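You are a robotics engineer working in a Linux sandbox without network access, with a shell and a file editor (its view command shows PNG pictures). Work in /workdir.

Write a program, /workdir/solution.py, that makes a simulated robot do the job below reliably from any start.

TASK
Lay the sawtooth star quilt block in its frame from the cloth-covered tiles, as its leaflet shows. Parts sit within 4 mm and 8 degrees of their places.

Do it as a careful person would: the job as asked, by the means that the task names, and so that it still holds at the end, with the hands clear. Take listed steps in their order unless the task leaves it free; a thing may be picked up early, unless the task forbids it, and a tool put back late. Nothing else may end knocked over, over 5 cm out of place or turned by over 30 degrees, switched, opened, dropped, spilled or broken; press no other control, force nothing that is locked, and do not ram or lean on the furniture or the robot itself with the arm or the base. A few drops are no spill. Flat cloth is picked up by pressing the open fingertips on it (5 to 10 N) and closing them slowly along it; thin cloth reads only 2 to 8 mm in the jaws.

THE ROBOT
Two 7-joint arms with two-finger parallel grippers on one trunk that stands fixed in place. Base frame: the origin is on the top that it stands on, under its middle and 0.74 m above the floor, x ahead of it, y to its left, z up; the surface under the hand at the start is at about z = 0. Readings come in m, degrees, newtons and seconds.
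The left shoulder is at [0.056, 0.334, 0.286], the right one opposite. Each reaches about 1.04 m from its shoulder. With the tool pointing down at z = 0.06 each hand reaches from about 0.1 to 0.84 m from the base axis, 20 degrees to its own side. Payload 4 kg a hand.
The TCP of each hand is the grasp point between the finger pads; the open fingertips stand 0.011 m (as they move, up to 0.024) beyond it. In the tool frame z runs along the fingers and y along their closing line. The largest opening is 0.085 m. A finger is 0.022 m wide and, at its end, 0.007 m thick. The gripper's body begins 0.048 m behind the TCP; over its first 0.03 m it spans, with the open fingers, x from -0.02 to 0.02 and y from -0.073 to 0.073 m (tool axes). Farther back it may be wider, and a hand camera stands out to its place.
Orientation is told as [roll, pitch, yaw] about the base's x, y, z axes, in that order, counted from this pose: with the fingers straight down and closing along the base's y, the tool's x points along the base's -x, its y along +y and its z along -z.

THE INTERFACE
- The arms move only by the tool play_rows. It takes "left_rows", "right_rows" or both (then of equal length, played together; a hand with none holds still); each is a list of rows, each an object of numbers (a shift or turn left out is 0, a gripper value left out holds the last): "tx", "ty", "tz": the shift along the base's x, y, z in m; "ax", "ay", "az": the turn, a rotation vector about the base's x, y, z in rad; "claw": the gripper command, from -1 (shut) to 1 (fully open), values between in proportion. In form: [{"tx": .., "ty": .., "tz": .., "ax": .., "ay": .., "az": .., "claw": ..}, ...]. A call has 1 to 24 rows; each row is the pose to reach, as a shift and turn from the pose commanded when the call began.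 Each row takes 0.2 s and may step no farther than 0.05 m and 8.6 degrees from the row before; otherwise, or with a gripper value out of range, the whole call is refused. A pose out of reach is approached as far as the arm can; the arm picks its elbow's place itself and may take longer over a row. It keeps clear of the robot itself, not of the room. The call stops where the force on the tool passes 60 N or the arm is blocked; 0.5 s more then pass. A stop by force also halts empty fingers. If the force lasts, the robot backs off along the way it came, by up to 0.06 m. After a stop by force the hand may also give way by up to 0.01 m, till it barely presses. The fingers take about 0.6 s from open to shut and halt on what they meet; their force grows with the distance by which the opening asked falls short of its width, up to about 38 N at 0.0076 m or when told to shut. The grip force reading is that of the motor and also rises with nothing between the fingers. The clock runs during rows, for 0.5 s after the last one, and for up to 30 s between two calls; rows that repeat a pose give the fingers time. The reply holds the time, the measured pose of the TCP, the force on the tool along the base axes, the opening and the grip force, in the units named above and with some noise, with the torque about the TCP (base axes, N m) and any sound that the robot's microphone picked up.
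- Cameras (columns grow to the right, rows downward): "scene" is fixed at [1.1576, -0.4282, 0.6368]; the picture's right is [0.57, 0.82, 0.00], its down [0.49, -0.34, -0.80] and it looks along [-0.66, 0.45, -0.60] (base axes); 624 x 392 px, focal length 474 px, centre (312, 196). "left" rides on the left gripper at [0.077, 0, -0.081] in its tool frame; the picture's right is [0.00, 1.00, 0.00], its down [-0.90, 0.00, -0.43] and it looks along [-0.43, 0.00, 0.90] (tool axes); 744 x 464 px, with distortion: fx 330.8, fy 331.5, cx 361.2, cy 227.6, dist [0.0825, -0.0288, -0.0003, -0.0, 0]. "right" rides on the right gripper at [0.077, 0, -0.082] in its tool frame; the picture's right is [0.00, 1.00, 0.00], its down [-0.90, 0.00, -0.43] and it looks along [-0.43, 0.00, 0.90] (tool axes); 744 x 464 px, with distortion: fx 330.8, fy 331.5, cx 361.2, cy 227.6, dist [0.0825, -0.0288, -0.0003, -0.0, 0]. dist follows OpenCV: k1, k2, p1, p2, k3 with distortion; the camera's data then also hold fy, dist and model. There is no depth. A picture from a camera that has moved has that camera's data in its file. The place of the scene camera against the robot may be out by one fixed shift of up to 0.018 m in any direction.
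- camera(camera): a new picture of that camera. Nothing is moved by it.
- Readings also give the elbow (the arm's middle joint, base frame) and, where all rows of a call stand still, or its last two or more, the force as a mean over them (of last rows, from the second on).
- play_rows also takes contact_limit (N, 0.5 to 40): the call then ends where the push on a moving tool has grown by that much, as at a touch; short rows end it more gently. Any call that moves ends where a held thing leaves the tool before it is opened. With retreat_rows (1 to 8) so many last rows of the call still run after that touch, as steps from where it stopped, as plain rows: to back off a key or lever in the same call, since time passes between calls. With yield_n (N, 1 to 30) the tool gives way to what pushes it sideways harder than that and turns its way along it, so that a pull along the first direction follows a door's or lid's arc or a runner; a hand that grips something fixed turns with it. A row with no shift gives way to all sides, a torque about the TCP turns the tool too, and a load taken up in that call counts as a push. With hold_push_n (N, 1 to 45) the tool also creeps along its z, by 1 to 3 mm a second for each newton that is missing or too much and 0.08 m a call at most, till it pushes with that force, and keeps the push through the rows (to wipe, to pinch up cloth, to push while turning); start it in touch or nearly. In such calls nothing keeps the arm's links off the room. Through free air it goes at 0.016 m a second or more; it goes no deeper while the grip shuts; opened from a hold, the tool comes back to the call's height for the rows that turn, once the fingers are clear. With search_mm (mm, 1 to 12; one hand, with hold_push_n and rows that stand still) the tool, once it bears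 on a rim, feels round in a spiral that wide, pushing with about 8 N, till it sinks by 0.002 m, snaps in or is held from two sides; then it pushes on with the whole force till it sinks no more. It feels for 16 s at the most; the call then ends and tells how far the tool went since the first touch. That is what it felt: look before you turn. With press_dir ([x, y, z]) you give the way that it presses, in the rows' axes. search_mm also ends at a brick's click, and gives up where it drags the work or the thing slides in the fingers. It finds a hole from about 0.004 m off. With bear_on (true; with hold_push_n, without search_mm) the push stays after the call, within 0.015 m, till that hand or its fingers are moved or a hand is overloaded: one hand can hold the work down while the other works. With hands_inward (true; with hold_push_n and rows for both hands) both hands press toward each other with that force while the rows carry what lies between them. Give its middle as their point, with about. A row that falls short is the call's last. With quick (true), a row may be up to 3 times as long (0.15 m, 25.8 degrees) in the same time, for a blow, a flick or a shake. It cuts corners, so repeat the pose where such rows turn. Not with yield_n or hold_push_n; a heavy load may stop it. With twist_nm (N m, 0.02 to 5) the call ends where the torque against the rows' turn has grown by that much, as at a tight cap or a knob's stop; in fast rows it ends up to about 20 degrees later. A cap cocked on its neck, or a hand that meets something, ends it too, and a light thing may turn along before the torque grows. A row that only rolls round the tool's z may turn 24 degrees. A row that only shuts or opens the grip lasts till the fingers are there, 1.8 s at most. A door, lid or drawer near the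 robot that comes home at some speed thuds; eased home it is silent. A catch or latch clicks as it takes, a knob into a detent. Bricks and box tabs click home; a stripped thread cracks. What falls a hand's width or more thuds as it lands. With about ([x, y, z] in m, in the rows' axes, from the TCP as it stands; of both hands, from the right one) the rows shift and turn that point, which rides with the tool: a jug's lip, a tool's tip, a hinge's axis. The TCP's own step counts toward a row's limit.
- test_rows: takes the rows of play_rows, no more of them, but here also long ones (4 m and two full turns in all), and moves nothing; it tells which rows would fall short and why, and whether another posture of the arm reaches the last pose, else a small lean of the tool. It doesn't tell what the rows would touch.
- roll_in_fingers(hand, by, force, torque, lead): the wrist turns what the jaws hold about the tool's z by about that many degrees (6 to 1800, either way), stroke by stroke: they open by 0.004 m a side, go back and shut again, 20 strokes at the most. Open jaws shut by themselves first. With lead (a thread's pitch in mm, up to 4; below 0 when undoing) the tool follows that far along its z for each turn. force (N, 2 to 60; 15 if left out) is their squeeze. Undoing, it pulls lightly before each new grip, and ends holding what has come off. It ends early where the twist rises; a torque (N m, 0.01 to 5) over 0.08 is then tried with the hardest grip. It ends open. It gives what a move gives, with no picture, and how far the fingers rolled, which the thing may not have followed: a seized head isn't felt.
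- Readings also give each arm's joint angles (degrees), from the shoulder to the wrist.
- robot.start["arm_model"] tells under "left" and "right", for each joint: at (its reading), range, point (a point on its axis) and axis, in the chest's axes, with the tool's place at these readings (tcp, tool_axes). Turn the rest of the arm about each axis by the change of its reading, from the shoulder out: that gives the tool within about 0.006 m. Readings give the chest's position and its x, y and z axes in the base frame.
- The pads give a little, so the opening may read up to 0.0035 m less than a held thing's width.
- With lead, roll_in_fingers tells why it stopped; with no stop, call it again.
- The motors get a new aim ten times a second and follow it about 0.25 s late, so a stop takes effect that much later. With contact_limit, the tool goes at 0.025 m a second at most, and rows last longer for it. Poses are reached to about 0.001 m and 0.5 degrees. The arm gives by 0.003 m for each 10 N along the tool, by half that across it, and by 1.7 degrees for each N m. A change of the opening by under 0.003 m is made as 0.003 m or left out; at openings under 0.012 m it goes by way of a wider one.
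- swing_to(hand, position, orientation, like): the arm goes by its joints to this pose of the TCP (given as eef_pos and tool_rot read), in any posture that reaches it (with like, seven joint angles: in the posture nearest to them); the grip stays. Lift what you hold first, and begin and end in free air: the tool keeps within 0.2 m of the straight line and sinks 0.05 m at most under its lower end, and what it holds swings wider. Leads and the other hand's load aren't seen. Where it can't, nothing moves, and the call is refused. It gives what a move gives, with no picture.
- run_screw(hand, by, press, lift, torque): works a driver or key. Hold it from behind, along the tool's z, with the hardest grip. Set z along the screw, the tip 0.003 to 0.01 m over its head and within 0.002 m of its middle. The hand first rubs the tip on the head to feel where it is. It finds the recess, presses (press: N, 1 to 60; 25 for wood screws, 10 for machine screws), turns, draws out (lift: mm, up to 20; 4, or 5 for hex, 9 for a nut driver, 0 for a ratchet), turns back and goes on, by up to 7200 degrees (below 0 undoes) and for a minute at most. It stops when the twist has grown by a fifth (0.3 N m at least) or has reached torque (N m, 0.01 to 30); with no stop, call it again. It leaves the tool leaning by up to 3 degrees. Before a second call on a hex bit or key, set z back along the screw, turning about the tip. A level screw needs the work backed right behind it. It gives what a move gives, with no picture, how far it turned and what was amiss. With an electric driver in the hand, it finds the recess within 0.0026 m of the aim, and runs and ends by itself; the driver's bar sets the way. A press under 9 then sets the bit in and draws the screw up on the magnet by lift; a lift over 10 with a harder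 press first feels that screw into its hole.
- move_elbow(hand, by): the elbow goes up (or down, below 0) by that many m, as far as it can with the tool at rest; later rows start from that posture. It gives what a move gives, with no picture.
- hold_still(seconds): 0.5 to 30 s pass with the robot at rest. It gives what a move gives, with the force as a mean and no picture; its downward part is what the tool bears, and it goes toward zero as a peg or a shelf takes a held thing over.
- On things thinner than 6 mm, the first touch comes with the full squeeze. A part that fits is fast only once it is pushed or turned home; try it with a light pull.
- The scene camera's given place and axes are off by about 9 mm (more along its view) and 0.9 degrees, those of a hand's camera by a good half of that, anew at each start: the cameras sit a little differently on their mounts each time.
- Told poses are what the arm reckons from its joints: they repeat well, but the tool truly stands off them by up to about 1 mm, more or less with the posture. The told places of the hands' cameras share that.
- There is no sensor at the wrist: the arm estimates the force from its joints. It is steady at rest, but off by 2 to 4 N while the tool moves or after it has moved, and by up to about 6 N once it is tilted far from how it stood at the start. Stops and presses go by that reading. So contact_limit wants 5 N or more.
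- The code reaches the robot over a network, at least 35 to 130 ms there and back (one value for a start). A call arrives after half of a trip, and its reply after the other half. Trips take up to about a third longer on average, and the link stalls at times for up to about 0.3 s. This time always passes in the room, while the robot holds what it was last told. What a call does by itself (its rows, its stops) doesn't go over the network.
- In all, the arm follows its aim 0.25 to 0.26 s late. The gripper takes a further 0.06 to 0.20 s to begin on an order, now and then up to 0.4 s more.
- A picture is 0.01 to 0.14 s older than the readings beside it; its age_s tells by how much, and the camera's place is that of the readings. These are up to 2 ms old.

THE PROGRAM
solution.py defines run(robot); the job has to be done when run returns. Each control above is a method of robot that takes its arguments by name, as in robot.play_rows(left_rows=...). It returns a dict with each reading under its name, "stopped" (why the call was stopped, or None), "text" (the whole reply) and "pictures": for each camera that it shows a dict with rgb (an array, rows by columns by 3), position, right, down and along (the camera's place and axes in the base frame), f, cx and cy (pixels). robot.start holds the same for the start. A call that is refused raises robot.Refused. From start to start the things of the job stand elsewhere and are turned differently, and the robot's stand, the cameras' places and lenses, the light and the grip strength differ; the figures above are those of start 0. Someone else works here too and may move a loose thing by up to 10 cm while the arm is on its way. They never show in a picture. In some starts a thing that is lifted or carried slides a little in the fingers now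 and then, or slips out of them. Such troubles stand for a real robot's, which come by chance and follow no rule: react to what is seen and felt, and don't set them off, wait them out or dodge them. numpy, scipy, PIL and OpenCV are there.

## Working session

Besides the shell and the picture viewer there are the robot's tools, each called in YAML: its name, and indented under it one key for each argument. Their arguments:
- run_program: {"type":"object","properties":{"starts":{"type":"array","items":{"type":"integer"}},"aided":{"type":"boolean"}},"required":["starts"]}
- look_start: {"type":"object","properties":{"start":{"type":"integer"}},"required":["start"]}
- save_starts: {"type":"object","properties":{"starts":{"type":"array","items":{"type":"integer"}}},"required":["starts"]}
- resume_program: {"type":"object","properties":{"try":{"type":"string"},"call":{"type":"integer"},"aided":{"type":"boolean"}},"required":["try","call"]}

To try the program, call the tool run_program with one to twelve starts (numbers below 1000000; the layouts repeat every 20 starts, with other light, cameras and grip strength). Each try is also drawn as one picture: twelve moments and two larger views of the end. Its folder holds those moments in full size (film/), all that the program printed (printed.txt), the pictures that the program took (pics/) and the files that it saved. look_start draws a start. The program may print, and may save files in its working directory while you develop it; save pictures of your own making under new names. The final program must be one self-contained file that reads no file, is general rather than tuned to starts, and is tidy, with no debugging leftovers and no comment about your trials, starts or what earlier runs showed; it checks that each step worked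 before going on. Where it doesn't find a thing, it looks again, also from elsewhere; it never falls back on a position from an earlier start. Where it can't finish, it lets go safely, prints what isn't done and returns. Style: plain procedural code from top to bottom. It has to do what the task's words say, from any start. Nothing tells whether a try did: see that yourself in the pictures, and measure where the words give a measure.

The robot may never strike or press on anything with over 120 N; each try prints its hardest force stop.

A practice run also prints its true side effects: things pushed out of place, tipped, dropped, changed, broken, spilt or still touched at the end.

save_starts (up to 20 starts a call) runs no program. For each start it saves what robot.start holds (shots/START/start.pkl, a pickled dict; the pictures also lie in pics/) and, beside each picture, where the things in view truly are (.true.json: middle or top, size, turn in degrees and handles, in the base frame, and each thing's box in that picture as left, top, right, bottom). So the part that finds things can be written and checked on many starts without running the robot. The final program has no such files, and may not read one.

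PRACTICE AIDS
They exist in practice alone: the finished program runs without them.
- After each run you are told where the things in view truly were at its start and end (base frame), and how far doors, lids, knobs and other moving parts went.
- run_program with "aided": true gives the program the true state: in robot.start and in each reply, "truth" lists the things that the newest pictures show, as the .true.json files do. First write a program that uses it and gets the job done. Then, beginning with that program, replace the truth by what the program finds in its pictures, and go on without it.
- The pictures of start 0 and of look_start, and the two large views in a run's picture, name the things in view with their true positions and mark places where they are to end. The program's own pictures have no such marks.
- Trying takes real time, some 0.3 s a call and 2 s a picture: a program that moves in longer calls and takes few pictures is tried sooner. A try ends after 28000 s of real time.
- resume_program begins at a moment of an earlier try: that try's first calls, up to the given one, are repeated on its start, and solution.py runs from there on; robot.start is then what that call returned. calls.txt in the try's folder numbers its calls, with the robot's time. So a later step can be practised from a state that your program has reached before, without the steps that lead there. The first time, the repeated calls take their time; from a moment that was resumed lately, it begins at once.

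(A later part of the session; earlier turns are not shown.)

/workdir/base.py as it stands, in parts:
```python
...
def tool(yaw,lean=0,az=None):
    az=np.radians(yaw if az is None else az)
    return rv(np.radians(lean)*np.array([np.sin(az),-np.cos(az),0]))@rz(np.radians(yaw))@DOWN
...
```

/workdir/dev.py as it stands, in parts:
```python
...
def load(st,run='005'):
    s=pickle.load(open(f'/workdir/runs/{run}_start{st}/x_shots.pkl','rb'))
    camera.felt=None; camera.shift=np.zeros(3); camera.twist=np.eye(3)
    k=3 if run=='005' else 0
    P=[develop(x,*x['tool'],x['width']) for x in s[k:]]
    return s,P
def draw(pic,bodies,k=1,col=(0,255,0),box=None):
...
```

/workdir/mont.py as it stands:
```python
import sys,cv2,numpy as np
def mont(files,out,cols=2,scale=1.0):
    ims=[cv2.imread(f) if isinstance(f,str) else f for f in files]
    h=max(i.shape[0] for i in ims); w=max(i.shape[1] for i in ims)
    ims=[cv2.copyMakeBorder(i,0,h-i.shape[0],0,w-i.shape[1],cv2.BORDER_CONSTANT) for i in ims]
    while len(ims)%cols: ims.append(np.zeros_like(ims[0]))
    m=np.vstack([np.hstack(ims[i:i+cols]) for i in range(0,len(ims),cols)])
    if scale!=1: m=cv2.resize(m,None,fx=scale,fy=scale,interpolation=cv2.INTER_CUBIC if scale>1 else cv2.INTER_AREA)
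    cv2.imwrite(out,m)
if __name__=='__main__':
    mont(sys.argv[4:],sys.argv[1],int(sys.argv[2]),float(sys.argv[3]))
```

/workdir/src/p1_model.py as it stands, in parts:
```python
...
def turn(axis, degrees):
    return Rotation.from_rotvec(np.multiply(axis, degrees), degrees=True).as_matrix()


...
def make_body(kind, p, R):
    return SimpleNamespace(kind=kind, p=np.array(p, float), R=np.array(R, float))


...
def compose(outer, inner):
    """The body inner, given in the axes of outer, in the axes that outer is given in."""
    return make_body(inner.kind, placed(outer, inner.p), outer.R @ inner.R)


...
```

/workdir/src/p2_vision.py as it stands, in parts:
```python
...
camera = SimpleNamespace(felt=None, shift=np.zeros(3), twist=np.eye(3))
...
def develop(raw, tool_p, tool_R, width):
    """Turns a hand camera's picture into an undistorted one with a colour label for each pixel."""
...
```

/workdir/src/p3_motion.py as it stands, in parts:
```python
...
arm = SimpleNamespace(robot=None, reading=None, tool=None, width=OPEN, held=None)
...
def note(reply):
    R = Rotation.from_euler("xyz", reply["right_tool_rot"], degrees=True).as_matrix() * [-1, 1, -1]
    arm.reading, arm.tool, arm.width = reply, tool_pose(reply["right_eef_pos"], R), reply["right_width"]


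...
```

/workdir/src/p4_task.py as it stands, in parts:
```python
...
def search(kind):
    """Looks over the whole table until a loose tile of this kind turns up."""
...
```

```bash
cd /workdir && ls runs/007_start1 && wc runs/007_start*/log.txt && cut -c1-260 runs/007_start1/log.txt | sed -n 1,140p
```

```text
calls.txt
film
film.png
log.txt
pics
printed.txt
replies.pkl
solution.py
   594   8033  53662 runs/007_start1/log.txt
  1006  12784  87326 runs/007_start3/log.txt
  1600  20817 140988 total
[    9.8 n   2 pic  0] > find_and_calibrate
[    9.8 n   2 pic  0]   > travel tool(530.0,30.0,210.0 yaw90 lean0) 0.085
[   13.1 n   4 pic  0]   < travel True tool(529.9,29.9,209.6 yaw90 lean0) cpu0.0
[   13.1 n   5 pic  1]   > travel tool(550.0,-3.3,150.0 yaw135 lean0)
[   15.5 n   7 pic  1]   < travel True tool(550.4,-3.0,150.2 yaw135 lean0) cpu0.0
[   15.5 n   8 pic  2]   > travel tool(500.0,36.7,140.0 yaw50 lean0)
[   18.8 n  10 pic  2]   < travel True tool(499.7,36.6,140.7 yaw50 lean0) cpu0.0
[   18.8 n  11 pic  3]   > travel tool(560.0,-23.3,160.0 yaw10 lean25)
[   21.6 n  13 pic  3]   < travel True tool(559.8,-23.6,159.5 yaw10 lean25) cpu0.0
[   21.6 n  14 pic  4]   > travel tool(520.0,36.7,140.0 yaw-35 lean0)
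[   24.5 n  16 pic  4]   < travel True tool(519.3,36.8,139.7 yaw-35 lean0) cpu0.0
[   24.5 n  17 pic  5]   > travel tool(500.0,-13.3,150.0 yaw-90 lean15)
[   27.4 n  19 pic  5]   < travel True tool(500.3,-13.6,150.3 yaw-90 lean15) cpu0.0
[   27.4 n  20 pic  6] < find_and_calibrate [<ns>,<ns>,<ns>,<ns>..6] frame(539.2,34.6,8.0 yaw-0.2 tilt0.0) cam [0.0067, -0.0037, -0.003] [0.372, -0.0067, 0.3006] cpu1.3
[   27.4 n  20 pic  6] > travel tool(420.0,-50.0,200.0 yaw0 lean0) 0.085
[   31.9 n  22 pic  6] < travel True tool(420.5,-50.1,200.2 yaw0 lean0) cpu0.0
[   31.9 n  23 pic  7] > travel tool(300.0,-120.0,200.0 yaw0 lean0) 0.085
[   33.8 n  25 pic  7] < travel True tool(300.0,-119.9,199.5 yaw0 lean0) cpu0.0
[   33.8 n  26 pic  8] > travel tool(220.0,-60.0,200.0 yaw-0 lean15) 0.085
[   35.4 n  28 pic  8] < travel True tool(219.8,-59.6,200.3 yaw-0 lean15) cpu0.0
[   35.4 n  29 pic  9] > travel tool(210.0,80.0,200.0 yaw30 lean20) 0.085
[   37.6 n  31 pic  9] < travel True tool(210.0,79.9,199.9 yaw30 lean20) cpu0.0
[   37.6 n  32 pic 10] > travel tool(360.0,60.0,200.0 yaw-30 lean0) 0.085
[   40.9 n  34 pic 10] < travel True tool(360.5,59.5,199.8 yaw-30 lean0) cpu0.0
[   40.9 n  35 pic 11] > travel tool(580.0,-80.0,200.0 yaw0 lean0) 0.085
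[   43.5 n  37 pic 11] < travel True tool(579.7,-79.4,200.2 yaw0 lean0) cpu0.0
[   43.5 n  38 pic 12] > travel tool(680.0,40.0,200.0 yaw-0 lean15) 0.085
[   45.3 n  40 pic 12] < travel True tool(680.0,40.3,200.0 yaw0 lean15) cpu0.0
[   45.3 n  41 pic 13] > travel tool(800.0,-100.0,200.0 yaw-0 lean30) 0.085
[   47.5 n  43 pic 13] < travel True tool(799.9,-101.0,200.3 yaw-0 lean30) cpu0.0
[   47.5 n  44 pic 14] > travel tool(820.0,50.0,200.0 yaw20 lean40) 0.085
[   49.7 n  46 pic 14] < travel True tool(820.1,50.9,199.3 yaw20 lean40) cpu0.0
[   49.7 n  47 pic 15] > add_missing_tiles [<ns>,<ns>,<ns>,<ns>..15]
[   49.7 n  47 pic 15] < add_missing_tiles None 17 tiles: yellow(740.1,80.2,8.5 yaw8.1 tilt0.0 q0.86) red(529.8,-87.6,8.2 yaw-133.2 tilt0.0 q0.84) red(441.4,169.8,8.3 yaw-88.1 tilt0.0 q0.88) red(242.7,40.5,8.3 yaw24.4 tilt0.0 q0.84) red(231.6,-47.4,10.2 yaw-30
[   49.7 n  47 pic 15] > work_on [blue(-57.0,-57.0,7.0 yaw0.0 tilt0.0),blue(57.0,-57.0,7.0 yaw90.0 tilt0.0),blue(57.0,57.0,7.0 yaw180.0 tilt0.0),blue(-57.0,57.0,7.0 yaw-90.0 tilt0.0)]
[   49.7 n  47 pic 15]   > plan_laying blue(581.7,164.8,8.2 yaw68.0 tilt0.0 q0.96) [blue(-57.0,-57.0,7.0 yaw0.0 tilt0.0),blue(57.0,-57.0,7.0 yaw90.0 tilt0.0),blue(57.0,57.0,7.0 yaw180.0 tilt0.0),blue(-57.0,57.0,7.0 yaw-90.0 tilt0.0)]
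[   49.7 n  47 pic 15]   < plan_laying [tool(-2.7,1.0,37.6 yaw-20 lean10),blue(57.0,57.0,7.0 yaw180.0 tilt0.0)]  cpu0.3
[   49.7 n  47 pic 15]   > pick blue(581.7,164.8,8.2 yaw68.0 tilt0.0 q0.96) tool(-2.7,1.0,37.6 yaw-20 lean10)
[   49.7 n  47 pic 15]     > travel tool(574.0,156.2,95.0 yaw48 lean10) 0.021
[   58.6 n  49 pic 15]     < travel True tool(573.6,156.6,95.2 yaw48 lean10) cpu0.0
[   58.6 n  50 pic 16]     > settle tool(576.4,159.4,67.3 yaw48 lean10) 0.0008
[   59.8 n  51 pic 16]     < settle None tool(576.4,158.6,67.1 yaw48 lean10) cpu0.0
[   63.0 n  53 pic 16]     > forget blue(580.9,164.3,8.0 yaw68.0 tilt0.0 q0.99)
[   63.0 n  53 pic 16]     < forget None  cpu0.0
[   65.1 n  55 pic 16]   < pick True blue(580.9,164.3,8.0 yaw68.0 tilt0.0 q0.99) held p[-4.9, -0.6, 38.5] r[-174.4, 31.0, -15.6] world blue(580.8,164.3,56.6 yaw68.1 tilt0.2) w12.9 cpu0.2
[   65.1 n  55 pic 16]   > lay blue(57.0,57.0,7.0 yaw180.0 tilt0.0)
[   65.1 n  55 pic 16]     > travel tool(596.0,89.4,94.8 yaw70 lean10)
[   66.8 n  57 pic 16]     < travel True tool(595.4,89.0,94.9 yaw70 lean10) cpu0.0
[   66.8 n  58 pic 17]     > measure_held_tile <ns>
[   66.8 n  58 pic 17]     < measure_held_tile True held p[-2.8, -0.1, 37.4] r[-173.4, 30.3, -13.8] world blue(596.5,92.6,57.6 yaw89.6 tilt2.1) w12.9 cpu0.1
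[   66.8 n  58 pic 17]     > measure_frame <ns>
[   66.8 n  58 pic 17]     < measure_frame True frame(538.9,34.4,8.0 yaw-0.1 tilt0.0) cpu0.0
[   66.8 n  58 pic 17]     > roomiest_shift blue(57.0,57.0,7.0 yaw180.0 tilt0.0)
[   66.8 n  58 pic 17]     < roomiest_shift [-0.0012, -0.0012, 0.0]  cpu0.0
[   66.8 n  58 pic 17]     > settle tool(592.7,87.3,64.4 yaw70 lean10)
[   69.0 n  60 pic 17]     < settle None tool(592.9,87.4,63.7 yaw70 lean10) cpu0.0
[   70.0 n  61 pic 17]     > settle tool(594.5,89.1,54.4 yaw70 lean10)
[   73.0 n  64 pic 17]     < settle None tool(594.3,89.8,54.7 yaw70 lean10) cpu0.0
[   73.8 n  65 pic 17]     > let_go 0.018
[   78.0 n  68 pic 17]     < let_go blue(596.6,92.7,17.2 yaw89.8 tilt0.2)  cpu0.0
[   78.0 n  69 pic 18]     > measure_frame <ns>
[   78.0 n  69 pic 18]     < measure_frame True frame(538.9,34.3,8.0 yaw-0.1 tilt0.0) cpu0.0
[   78.0 n  69 pic 18]     > confirm blue(596.6,92.7,15.0 yaw89.8 tilt0.2) <ns>
[   78.0 n  69 pic 18]     < confirm None blue(595.6,91.6,15.0 yaw89.5 tilt0.0 q0.98) inframe blue(56.6,57.5,7.0 yaw89.6 tilt0.0) cpu0.0
[   78.0 n  69 pic 18]   < lay None  cpu0.3
[   78.0 n  69 pic 18] < work_on None  cpu0.8
[   78.0 n  69 pic 18] > work_on [blue(-57.0,-57.0,7.0 yaw0.0 tilt0.0),blue(57.0,-57.0,7.0 yaw90.0 tilt0.0),blue(-57.0,57.0,7.0 yaw-90.0 tilt0.0)]
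[   78.0 n  69 pic 18]   > plan_laying blue(387.2,149.0,8.1 yaw39.4 tilt0.0 q0.89) [blue(-57.0,-57.0,7.0 yaw0.0 tilt0.0),blue(57.0,-57.0,7.0 yaw90.0 tilt0.0),blue(-57.0,57.0,7.0 yaw-90.0 tilt0.0)]
[   78.0 n  69 pic 18]   < plan_laying [tool(0.0,0.0,36.1 yaw50 lean0),blue(-57.0,57.0,7.0 yaw-90.0 tilt0.0)]  cpu0.7
[   78.0 n  69 pic 18]   > pick blue(387.2,149.0,8.1 yaw39.4 tilt0.0 q0.89) tool(0.0,0.0,36.1 yaw50 lean0)
[   78.0 n  69 pic 18]     > travel tool(387.2,149.0,94.2 yaw89 lean0) 0.021
[   81.0 n  71 pic 18]     < travel True tool(386.7,149.2,94.4 yaw90 lean0) cpu0.0
[   81.0 n  72 pic 19]     > settle tool(387.5,148.2,66.1 yaw89 lean0) 0.0008
[   82.2 n  73 pic 19]     < settle None tool(387.8,148.1,65.8 yaw89 lean0) cpu0.0
[   85.4 n  75 pic 19]     > forget blue(387.5,148.2,8.0 yaw39.5 tilt0.0 q0.99)
[   85.4 n  75 pic 19]     < forget None  cpu0.0
[   87.4 n  77 pic 19]   < pick True blue(387.5,148.2,8.0 yaw39.5 tilt0.0 q0.99) held p[-0.1, -0.5, 35.3] r[-162.9, -76.4, -0.1] world blue(386.9,148.3,57.1 yaw39.5 tilt0.0) w12.9 cpu0.1
[   87.4 n  77 pic 19]   > lay blue(-57.0,57.0,7.0 yaw-90.0 tilt0.0)
[   87.4 n  77 pic 19]     > travel tool(482.4,91.2,91.3 yaw50 lean0)
[   89.5 n  79 pic 19]     < travel True tool(483.3,91.0,90.6 yaw50 lean0) cpu0.0
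[   89.5 n  80 pic 20]     > measure_held_tile <ns>
[   89.5 n  80 pic 20]     < measure_held_tile True held p[-0.4, -0.7, 35.2] r[-161.5, -76.4, -1.3] world blue(482.6,91.1,55.4 yaw-0.7 tilt1.4) w12.9 cpu0.2
[   89.5 n  80 pic 20]     > measure_frame <ns>
[   89.5 n  80 pic 20]     < measure_frame True frame(539.0,34.2,8.0 yaw-0.1 tilt0.0) cpu0.0
[   89.5 n  80 pic 20]     > roomiest_shift blue(-57.0,57.0,7.0 yaw-90.0 tilt0.0)
[   89.5 n  80 pic 20]     < roomiest_shift [0.0012, -0.0012, 0.0]  cpu0.0
[   89.5 n  80 pic 20]     > settle tool(483.3,90.4,62.2 yaw51 lean2)
[   92.8 n  83 pic 20]     < settle None tool(484.0,89.8,62.4 yaw50 lean2) cpu0.0
[   93.8 n  84 pic 20]     > settle tool(481.5,92.2,52.2 yaw51 lean2)
[   96.8 n  87 pic 20]     < settle None tool(481.7,91.7,52.1 yaw51 lean1) cpu0.0
[   97.6 n  88 pic 20]     > let_go 0.018
[  101.2 n  91 pic 20]     < let_go blue(482.0,91.7,15.5 yaw0.1 tilt0.3)  cpu0.0
[  101.2 n  92 pic 21]     > measure_frame <ns>
[  101.2 n  92 pic 21]     < measure_frame True frame(539.2,34.3,8.0 yaw-0.1 tilt0.0) cpu0.0
[  101.2 n  92 pic 21]     > confirm blue(482.0,91.7,15.0 yaw0.1 tilt0.3) <ns>
[  101.2 n  92 pic 21]     < confirm None blue(482.1,91.7,15.0 yaw-0.2 tilt0.0 q0.84) inframe blue(-57.1,57.3,7.0 yaw-0.1 tilt0.0) cpu0.0
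[  101.2 n  92 pic 21]   < lay None  cpu0.4
[  101.2 n  92 pic 21] < work_on None  cpu1.2
[  101.2 n  92 pic 21] > work_on [blue(-57.0,-57.0,7.0 yaw0.0 tilt0.0),blue(57.0,-57.0,7.0 yaw90.0 tilt0.0)]
[  101.2 n  92 pic 21]   > plan_laying blue(253.8,109.1,9.2 yaw-3.2 tilt0.3 q0.86) [blue(-57.0,-57.0,7.0 yaw0.0 tilt0.0),blue(57.0,-57.0,7.0 yaw90.0 tilt0.0)]
[  101.2 n  92 pic 21]   < plan_laying [tool(1.0,2.7,37.6 yaw70 lean10),blue(-57.0,-57.0,7.0 yaw0.0 tilt0.0)]  cpu0.8
[  101.2 n  92 pic 21]   > pick blue(253.8,109.1,9.2 yaw-3.2 tilt0.3 q0.86) tool(1.0,2.7,37.6 yaw70 lean10)
[  101.2 n  92 pic 21]     > travel tool(258.2,120.1,96.0 yaw67 lean10) 0.021
[  104.3 n  94 pic 21]     < travel True tool(257.7,120.6,96.1 yaw67 lean10) cpu0.0
[  104.3 n  95 pic 22]     > settle tool(256.0,115.3,67.3 yaw67 lean10) 0.0008
[  106.5 n  97 pic 22]     < settle None tool(256.1,115.5,68.1 yaw67 lean10) cpu0.0
[  109.7 n  99 pic 22]     > forget blue(253.4,109.1,8.0 yaw-3.1 tilt0.0 q0.92)
[  109.7 n  99 pic 22]     < forget None  cpu0.0
[  111.7 n 101 pic 22]   < pick True blue(253.4,109.1,8.0 yaw-3.1 tilt0.0 q0.92) held p[3.7, 0.6, 37.0] r[-142.6, -99.5, 13.1] world blue(253.6,109.3,56.5 yaw-3.1 tilt0.0) w12.9 cpu0.2
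[  111.7 n 101 pic 22]   > lay blue(-57.0,-57.0,7.0 yaw0.0 tilt0.0)
[  111.7 n 101 pic 22]     > travel tool(482.7,-19.7,93.1 yaw70 lean10)
[  114.2 n 103 pic 22]     < travel True tool(483.1,-19.8,92.7 yaw70 lean10) cpu0.0
[  114.2 n 104 pic 23]     > measure_held_tile <ns>
[  114.2 n 104 pic 23]     < measure_held_tile True held p[6.1, 0.1, 36.7] r[-134.7, -100.2, 23.8] world blue(483.2,-20.4,55.5 yaw-3.3 tilt9.0) w12.9 cpu0.1
[  114.2 n 104 pic 23]     > measure_frame <ns>
[  114.2 n 104 pic 23]     < measure_frame True frame(539.5,34.7,8.0 yaw-0.1 tilt0.0) cpu0.0
[  114.2 n 104 pic 23]     > roomiest_shift blue(-57.0,-57.0,7.0 yaw0.0 tilt0.0)
[  114.2 n 104 pic 23]     < roomiest_shift [0.0012, 0.0012, 0.0]  cpu0.0
[  114.2 n 104 pic 23]     > settle tool(486.1,-15.2,63.7 yaw73 lean19)
[  116.6 n 106 pic 23]     < settle None tool(486.3,-15.5,63.9 yaw73 lean19) cpu0.0
[  117.6 n 107 pic 23]     > settle tool(484.3,-17.0,53.7 yaw73 lean19)
[  120.6 n 110 pic 23]     < settle None tool(484.0,-16.7,54.5 yaw73 lean19) cpu0.0
[  120.6 n 111 pic 23]    stop: stopped in row 1 (right hand): the force on the tool changed by as much as was asked; the commanded pose now lies on the row's line, as far along as the tool got F [1.1, 1.0, 0.5] at [0.4838, -0.0169, 0.0536]
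[  122.0 n 111 pic 23]     > let_go 0.018
[  125.6 n 114 pic 23]     < let_go blue(481.3,-22.7,16.9 yaw0.1 tilt0.1)  cpu0.0
[  125.6 n 115 pic 24]     > measure_frame <ns>
[  125.6 n 115 pic 24]     < measure_frame True frame(539.0,33.6,8.0 yaw-0.3 tilt0.0) cpu0.0
[  125.6 n 115 pic 24]     > confirm blue(481.3,-22.7,15.0 yaw0.1 tilt0.1) <ns>
[  125.6 n 115 pic 24]     < confirm None blue(481.2,-23.3,15.0 yaw-3.2 tilt0.0 q0.91) inframe blue(-57.6,-57.2,7.0 yaw-3.0 tilt0.0) cpu0.0
[  125.6 n 115 pic 24]   < lay None  cpu0.3
[  125.6 n 115 pic 24] < work_on None  cpu1.2
[  125.6 n 115 pic 24] > work_on [blue(57.0,-57.0,7.0 yaw90.0 tilt0.0)]
[  125.6 n 115 pic 24]   > plan_laying blue(147.0,92.3,9.6 yaw84.8 tilt0.5 q0.90) [blue(57.0,-57.0,7.0 yaw90.0 tilt0.0)]
[  125.6 n 115 pic 24]   < plan_laying [tool(2.2,-1.8,37.6 yaw-40 lean10),blue(57.0,-57.0,7.0 yaw90.0 tilt0.0)]  cpu0.6
[  125.6 n 115 pic 24]   > pick blue(147.0,92.3,9.6 yaw84.8 tilt0.5 q0.90) tool(2.2,-1.8,37.6 yaw-40 lean10)
[  125.6 n 115 pic 24]     > travel tool(155.8,100.8,96.4 yaw45 lean10) 0.021
[  129.1 n 117 pic 24]     < travel True tool(155.9,100.5,96.7 yaw45 lean11) cpu0.0
[  129.1 n 118 pic 25]     > settle tool(151.2,97.0,67.3 yaw45 lean10) 0.0008
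[  130.3 n 119 pic 25]     < settle None tool(151.3,97.1,66.6 yaw45 lean10) cpu0.0
[  133.5 n 121 pic 25]     > forget blue(146.5,92.3,8.0 yaw84.8 tilt0.0 q0.87)
```

View /workdir/runs/007_start3/film.png

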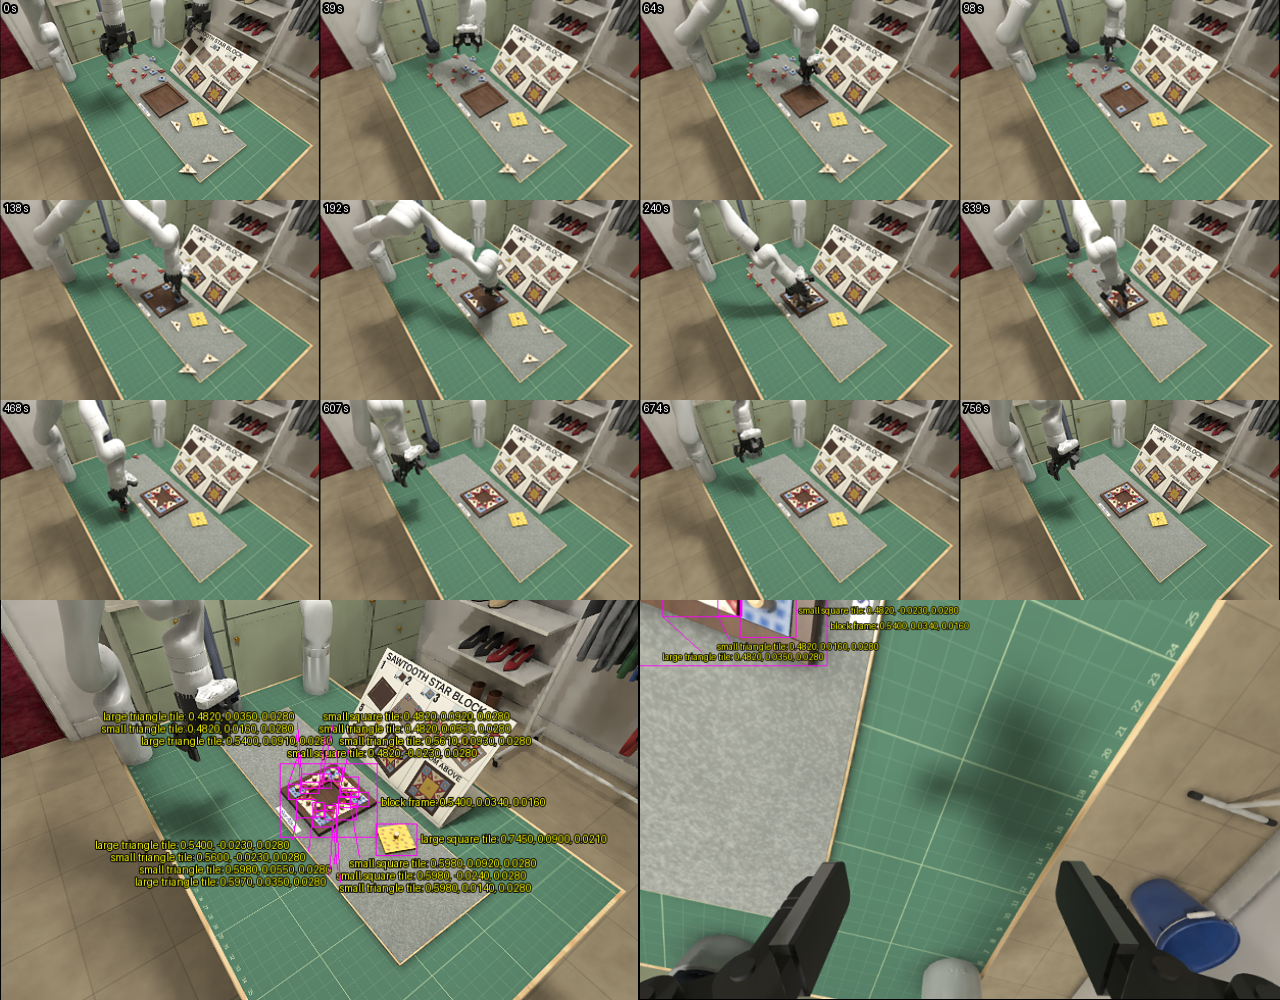

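```bash
cd /workdir && cat > lg.sh <<'EOF'
#!/bin/bash
# lg.sh run_dir [from] [to]: compact log
grep -vE '> (travel|settle|forget|measure_|roomiest|let_go|confirm|plan_|work_on|add_missing)|< (travel True|settle|forget|work_on|lay |roomiest|measure_frame True|look_again|recover|set_down|inspect|search)' runs/$1/log.txt | sed -e 's/stopped in row \([0-9]*\) (right hand): the force on the tool changed by as much as was asked; the commanded pose now lies on the row.s line, as far along as the tool got/touch row \1/' -e 's/ cpu0\.[0-9]//' -e 's/  */ /g' | awk -v a=${2:-0} -v b=${3:-99999} '{t=$2; if ($1!="[") t=substr($1,2); if (t+0>=a && t+0<=b) print}' | cut -c1-${4:-200}
EOF
chmod +x lg.sh; ./lg.sh 007_start1 133 330
```

```text
[ 135.5 n 123 pic 25] < pick True blue(146.5,92.3,8.0 yaw84.8 tilt0.0 q0.87) held p[3.4, 0.2, 38.3] r[165.3, -60.1, -14.2] world blue(146.2,91.4,56.3 yaw84.8 tilt0.0) w12.9
[ 135.5 n 123 pic 25] > lay blue(57.0,-57.0,7.0 yaw90.0 tilt0.0)
[ 139.4 n 126 pic 26] < measure_held_tile True held p[3.5, 0.3, 37.9] r[163.5, -59.7, -12.9] world blue(596.3,-23.2,56.2 yaw-179.9 tilt2.2) w12.9
[ 152.8 n 137 pic 26] < let_go blue(595.7,-24.3,15.7 yaw179.7 tilt0.1) 
[ 152.8 n 138 pic 27] < confirm None blue(595.8,-24.0,15.0 yaw178.8 tilt0.0 q0.88) inframe blue(57.6,-57.6,7.0 yaw179.1 tilt0.0)
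[ 152.8 n 138 pic 27] < plan_laying [tool(-0.0,-2.8,37.6 yaw90 lean10),cream(0.0,-60.3,7.0 yaw0.0 tilt0.0)] 
[ 152.8 n 138 pic 27] > pick cream(713.5,-15.5,9.0 yaw-6.5 tilt2.0 q0.87) tool(-0.0,-2.8,37.6 yaw90 lean10)
[ 163.1 n 146 pic 28] < pick True cream(713.9,-15.7,8.0 yaw-6.1 tilt0.0 q0.93) held p[-3.7, -0.0, 38.2] r[122.1, 122.0, 10.7] world cream(713.7,-15.4,57.3 yaw-6.1 tilt0.1) w12.9
[ 163.1 n 146 pic 28] > lay cream(0.0,-60.3,7.0 yaw0.0 tilt0.0)
[ 165.0 n 149 pic 29] < measure_held_tile True held p[-2.7, -0.4, 37.4] r[114.6, 116.3, 25.2] world cream(538.0,-26.3,55.8 yaw-0.8 tilt12.9) w12.9
[ 170.6 n 155 pic 29] stop: None F [0.1, 5.7, 7.4] at [0.537, -0.0369, 0.0546]
[ 171.6 n 156 pic 29] stop: None F [-1.6, 7.3, 12.6] at [0.5371, -0.0367, 0.0546]
[ 172.6 n 157 pic 29] stop: None F [-0.3, 7.6, 15.4] at [0.5374, -0.0357, 0.0516]
[ 176.6 n 159 pic 29] ! let_go Setback: the arm fell short
[ 176.6 n 159 pic 29] ! lay Setback: the arm fell short
[ 176.6 n 159 pic 29] ! work_on Setback: the arm fell short
[ 176.6 n 159 pic 29] > recover
[ 179.3 n 161 pic 29] > look_again [0.5379, -0.0425, 0.0372]
[ 184.2 n 167 pic 31] < add_missing_tiles None 17 tiles: yellow(740.1,80.2,8.5 yaw8.1 tilt0.0 q0.86) red(529.8,-87.6,8.2 yaw-133.2 tilt0.0 q0.84) red(441.4,169.8,8.3 yaw-88.1 tilt0.0 q0.88) red(242.7,
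[ 184.2 n 167 pic 31] > inspect cream(517.7,-360.4,18.3 yaw3.5 tilt73.4 q0.53)
[ 211.1 n 176 pic 34] < add_missing_tiles None 16 tiles: yellow(740.1,80.2,8.5 yaw8.1 tilt0.0 q0.86) red(529.8,-87.6,8.2 yaw-133.2 tilt0.0 q0.84) red(441.4,169.8,8.3 yaw-88.1 tilt0.0 q0.88) red(242.7,
[ 211.1 n 176 pic 34] < plan_laying [tool(2.7,-7.5,38.3 yaw110 lean30),cream(0.0,-60.3,7.0 yaw0.0 tilt0.0)] 
[ 211.1 n 176 pic 34] > pick cream(907.0,-89.3,8.0 yaw-98.3 tilt0.0 q0.94) tool(2.7,-7.5,38.3 yaw110 lean30)
[ 228.1 n 185 pic 35] < pick True cream(907.7,-89.3,8.0 yaw-98.4 tilt0.0 q1.00) held p[-12.6, -0.2, 37.1] r[88.7, 125.4, 23.9] world cream(907.3,-89.5,54.9 yaw-98.3 tilt0.2) w12.9
[ 228.1 n 185 pic 35] > lay cream(0.0,-60.3,7.0 yaw0.0 tilt0.0)
[ 234.8 n 189 pic 36] < measure_held_tile True held p[-12.7, -0.6, 36.8] r[93.4, 122.5, 26.5] world cream(537.2,-27.3,55.8 yaw4.1 tilt0.7) w12.9
[ 234.8 n 190 pic 36] stop: None F [-3.5, -1.7, 20.3] at [0.5402, -0.0328, 0.0765]
[ 236.0 n 190 pic 36] ! settle Setback: the arm fell short
[ 236.0 n 190 pic 36] ! lay Setback: the arm fell short
[ 236.0 n 190 pic 36] ! work_on Setback: the arm fell short
[ 236.0 n 190 pic 36] > recover
[ 237.0 n 191 pic 36] ! recover Setback: the arm fell short
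[ 237.0 n 191 pic 36] > recover
[ 238.1 n 192 pic 36] > set_down
[ 240.6 n 195 pic 37] < measure_held_tile True held p[-12.8, -0.9, 34.7] r[94.3, 120.6, 30.8] world cream(489.7,-181.0,57.5 yaw-3.7 tilt3.1) w12.9
[ 246.7 n 200 pic 37] < let_go cream(490.7,-181.8,-0.0 yaw-3.7 tilt2.5) 
[ 246.7 n 201 pic 38] < confirm None cream(490.3,-181.2,0.1 yaw-3.1 tilt0.0 q0.97)
[ 246.7 n 201 pic 38] < plan_laying [tool(0.0,0.0,36.1 yaw90 lean0),cream(0.0,-60.3,7.0 yaw0.0 tilt0.0)] 
[ 246.7 n 201 pic 38] > pick cream(490.3,-181.2,0.1 yaw-3.1 tilt0.0 q0.97) tool(0.0,0.0,36.1 yaw90 lean0)
[ 256.0 n 209 pic 39] < pick True cream(490.1,-181.6,0.0 yaw-3.3 tilt0.0 q0.94) held p[0.2, -0.1, 36.2] r[127.4, 127.0, -0.1] world cream(490.7,-181.8,56.4 yaw-3.4 tilt0.0) w12.9
[ 256.0 n 209 pic 39] > lay cream(0.0,-60.3,7.0 yaw0.0 tilt0.0)
[ 257.9 n 212 pic 40] < measure_held_tile True held p[0.2, -0.4, 36.4] r[127.9, 125.7, -0.9] world cream(537.1,-26.5,55.5 yaw0.5 tilt0.8) w12.9
[ 257.9 n 213 pic 40] stop: None F [-5.0, -3.5, 21.3] at [0.5394, -0.0267, 0.0749]
[ 259.3 n 213 pic 40] ! settle Setback: the arm fell short
[ 259.3 n 213 pic 40] ! lay Setback: the arm fell short
[ 259.3 n 213 pic 40] ! work_on Setback: the arm fell short
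[ 259.3 n 213 pic 40] > recover
[ 260.4 n 214 pic 40] ! recover Setback: the arm fell short
[ 260.4 n 214 pic 40] > recover
[ 261.4 n 215 pic 40] > set_down
[ 263.4 n 218 pic 41] < measure_held_tile True held p[-4.0, -0.9, 44.9] r[124.4, 117.6, 15.7] world cream(488.9,-184.2,48.1 yaw-7.0 tilt13.0) w12.9
[ 269.5 n 223 pic 41] < let_go cream(488.3,-184.3,4.6 yaw-6.8 tilt13.5) 
[ 269.5 n 224 pic 42] < confirm None cream(488.7,-181.0,0.0 yaw-9.5 tilt0.0 q0.95)
[ 269.5 n 224 pic 42] < plan_laying [tool(0.0,0.0,36.1 yaw90 lean0),cream(0.0,-60.3,7.0 yaw0.0 tilt0.0)] 
[ 269.5 n 224 pic 42] > pick cream(488.7,-181.0,0.0 yaw-9.5 tilt0.0 q0.95) tool(0.0,0.0,36.1 yaw90 lean0)
[ 278.9 n 233 pic 43] < pick True cream(488.5,-181.2,0.0 yaw-9.7 tilt0.0 q0.96) held p[0.1, -0.4, 35.4] r[-126.9, -127.3, 0.2] world cream(488.2,-180.7,55.7 yaw-9.7 tilt0.0) w12.9
[ 278.9 n 233 pic 43] > lay cream(0.0,-60.3,7.0 yaw0.0 tilt0.0)
[ 281.0 n 236 pic 44] < measure_held_tile True held p[-0.5, 0.0, 36.0] r[-126.3, -127.8, 0.4] world cream(539.1,-27.5,55.2 yaw-0.9 tilt0.5) w12.9
[ 281.0 n 237 pic 44] stop: None F [-3.1, -4.0, 21.2] at [0.5391, -0.0255, 0.0752]
[ 282.3 n 237 pic 44] ! settle Setback: the arm fell short
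[ 282.3 n 237 pic 44] ! lay Setback: the arm fell short
[ 282.3 n 237 pic 44] ! work_on Setback: the arm fell short
[ 282.3 n 237 pic 44] > recover
[ 283.3 n 238 pic 44] ! recover Setback: the arm fell short
[ 283.3 n 238 pic 44] > recover
[ 284.3 n 239 pic 44] > set_down
[ 286.3 n 242 pic 45] < measure_held_tile True held p[0.2, -0.4, 34.2] r[125.7, 127.4, 3.8] world cream(490.1,-179.4,58.1 yaw-10.8 tilt2.9) w12.9
[ 292.6 n 247 pic 45] < let_go cream(489.4,-179.5,0.3 yaw-10.8 tilt3.1) 
[ 292.6 n 248 pic 46] < confirm None cream(489.6,-179.2,0.1 yaw-10.0 tilt0.0 q0.97)
[ 292.6 n 248 pic 46] < plan_laying [tool(0.0,0.0,36.1 yaw90 lean0),cream(0.0,-60.3,7.0 yaw0.0 tilt0.0)] 
[ 292.6 n 248 pic 46] > pick cream(489.6,-179.2,0.1 yaw-10.0 tilt0.0 q0.97) tool(0.0,0.0,36.1 yaw90 lean0)
[ 300.9 n 256 pic 47] < pick True cream(489.5,-179.2,0.0 yaw-10.2 tilt0.0 q0.95) held p[-0.0, 0.2, 36.7] r[127.4, 127.0, -0.2] world cream(489.5,-179.3,56.8 yaw-10.2 tilt0.0) w12.9
[ 300.9 n 256 pic 47] > lay cream(0.0,-60.3,7.0 yaw0.0 tilt0.0)
[ 302.8 n 259 pic 48] < measure_held_tile True held p[-0.4, -0.4, 36.7] r[127.5, 125.9, -1.3] world cream(538.0,-26.3,55.5 yaw0.2 tilt1.1) w12.9
[ 302.8 n 260 pic 48] stop: None F [-5.2, -3.3, 18.9] at [0.5392, -0.0256, 0.0751]
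[ 304.1 n 260 pic 48] ! settle Setback: the arm fell short
[ 304.1 n 260 pic 48] ! lay Setback: the arm fell short
[ 304.1 n 260 pic 48] ! work_on Setback: the arm fell short
[ 304.1 n 260 pic 48] > recover
[ 305.1 n 261 pic 48] ! recover Setback: the arm fell short
[ 305.1 n 261 pic 48] > recover
[ 306.1 n 262 pic 48] > set_down
[ 308.1 n 265 pic 49] < measure_held_tile True held p[-0.2, -0.3, 34.2] r[127.6, 124.9, 0.9] world cream(489.9,-179.6,58.4 yaw-8.7 tilt1.2) w12.9
[ 314.2 n 270 pic 49] < let_go cream(490.3,-180.2,0.3 yaw-8.6 tilt1.5) 
[ 314.2 n 271 pic 50] < confirm None cream(490.7,-180.2,0.1 yaw-9.6 tilt0.0 q0.97)
[ 314.2 n 271 pic 50] < plan_laying [tool(0.0,0.0,36.1 yaw90 lean0),cream(0.0,-60.3,7.0 yaw0.0 tilt0.0)] 
[ 314.2 n 271 pic 50] > pick cream(490.7,-180.2,0.1 yaw-9.6 tilt0.0 q0.97) tool(0.0,0.0,36.1 yaw90 lean0)
[ 323.6 n 280 pic 51] < pick True cream(490.7,-180.4,0.1 yaw-9.5 tilt0.0 q0.95) held p[-0.2, 0.1, 36.9] r[-127.0, -127.2, 0.2] world cream(490.2,-180.8,56.5 yaw-9.5 tilt0.0) w12.9
[ 323.6 n 280 pic 51] > lay cream(0.0,-60.3,7.0 yaw0.0 tilt0.0)
[ 325.5 n 283 pic 52] < measure_held_tile True held p[-0.4, -0.5, 36.7] r[126.9, 126.3, 0.2] world cream(538.2,-26.9,55.8 yaw0.0 tilt1.0) w12.9
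[ 325.5 n 284 pic 52] stop: None F [-5.5, -3.5, 21.6] at [0.5394, -0.0255, 0.0746]
[ 326.9 n 284 pic 52] ! settle Setback: the arm fell short
[ 326.9 n 284 pic 52] ! lay Setback: the arm fell short
[ 326.9 n 284 pic 52] ! work_on Setback: the arm fell short
[ 326.9 n 284 pic 52] > recover
[ 327.9 n 285 pic 52] ! recover Setback: the arm fell short
[ 327.9 n 285 pic 52] > recover
[ 328.9 n 286 pic 52] > set_down
```

```bash
cd /workdir && cat > rp.py <<'EOF'
"""replay helpers: recs(run) -> list of (name, kw, reply); pictures(run) -> {pic number: developed picture} with the run's calibration"""
import pickle, re, glob, cv2, numpy as np
exec(open('/workdir/dev.py').read())
def recs(run):
    out=[]
    with open(f'/workdir/runs/{run}/replies.pkl','rb') as f:
        while True:
            try: out.append(pickle.load(f))
            except Exception: break
    return out
def raw_of(r):
    raw=dict(r['pictures']['right']); raw['rgb']=cv2.imdecode(np.frombuffer(raw['rgb'],np.uint8),cv2.IMREAD_UNCHANGED); return raw
def setup(run):
    log=open(f'/workdir/runs/{run}/log.txt').read()
    m=re.search(r'cam (\[.*?\]) (\[.*?\])',log)
    camera.shift=np.array(eval(m.group(1))); camera.twist=turn(eval(m.group(2)),1); camera.felt=None
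    return log
def pictures(run,wanted):
    setup(run); out={}; k=0
    for name,kw,r in recs(run):
        if not isinstance(r,dict): continue
        if 'right_eef_pos' in r and name!='test_rows': note(r)
        if name=='camera':
            k+=1
            if k in wanted or k==1:
                out[k]=develop(raw_of(r),arm.tool.p,arm.tool.R,arm.width); out[k].reading=arm.reading
    return out
def held_from(line):
    m=re.search(r'held p(\[.*?\]) r(\[.*?\]) world (\w+)',line)
    return make_body(m.group(3),np.array(eval(m.group(1)))/1000,turn(eval(m.group(2)),1))
EOF
cat dev.py; cat > t20.py <<'EOF'
exec(open('rp.py').read())
from mont import mont
run='007_start1'
log=setup(run).splitlines()
P=pictures(run,[23,29,36,20])
ims=[]
for k in (20,23,29,36):
    i=[j for j,l in enumerate(log) if '< measure_held' in l and f'pic{k:3d}' in l][0]
    j=max(j for j,l in enumerate(log[:i]) if '< pick True' in l)
    for l in (log[j],log[i]):
        t=compose(P[k].tool,held_from(l))
        ims.append(draw(P[k],[t],3,box=(t.p,0.05)) if 0 else draw(P[k],[t],3))
print(ims[0].shape)
ims=[im[600:1392,560:1660] for im in ims]
mont(ims,'v/a.png',2,0.6)
EOF
timeout 100 python t20.py
```

```text
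import pickle,glob,time,re
from mont import mont
for f in sorted(glob.glob('/workdir/src/p*.py')): exec(compile(open(f).read(),f,'exec'))
np.set_printoptions(precision=4,suppress=True,linewidth=170)
PAL=np.uint8([[128,128,128],[170,170,170],[0,120,0],[30,60,110],[0,0,255],[255,80,0],[0,255,255],[60,170,240],[255,255,255],[40,40,40],[90,0,90]])
def load(st,run='005'):
    s=pickle.load(open(f'/workdir/runs/{run}_start{st}/x_shots.pkl','rb'))
    camera.felt=None; camera.shift=np.zeros(3); camera.twist=np.eye(3)
    k=3 if run=='005' else 0
    P=[develop(x,*x['tool'],x['width']) for x in s[k:]]
    return s,P
def draw(pic,bodies,k=1,col=(0,255,0),box=None):
    im=cv2.resize(pic.rgb[...,::-1],None,fx=k,fy=k,interpolation=cv2.INTER_CUBIC)
    for b in bodies:
        if b.kind=='leaflet':
            cv2.polylines(im,[cv2.convexHull(np.int32(np.clip(project(pic,placed(b,CORNERS['leaflet'])),-1e4,1e4)*k))],True,col); continue
        X=visible_edges(b,pic,[o for o in bodies if o is not b])[0]
        for q in (project(pic,placed(b,X))+.5)*k: cv2.circle(im,(int(q[0]),int(q[1])),1 if k>1.9 else 0,col,-1)
    if box is not None:
        c,w=box; u=project(pic,c)*k; im=cv2.getRectSubPix(im,(w,w),(float(u[0]),float(u[1])))
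    return im
def yaw_of(R): R=levelled(R); return np.degrees(np.arctan2(R[1,0],R[0,0]))
(1392, 2232, 3)
```

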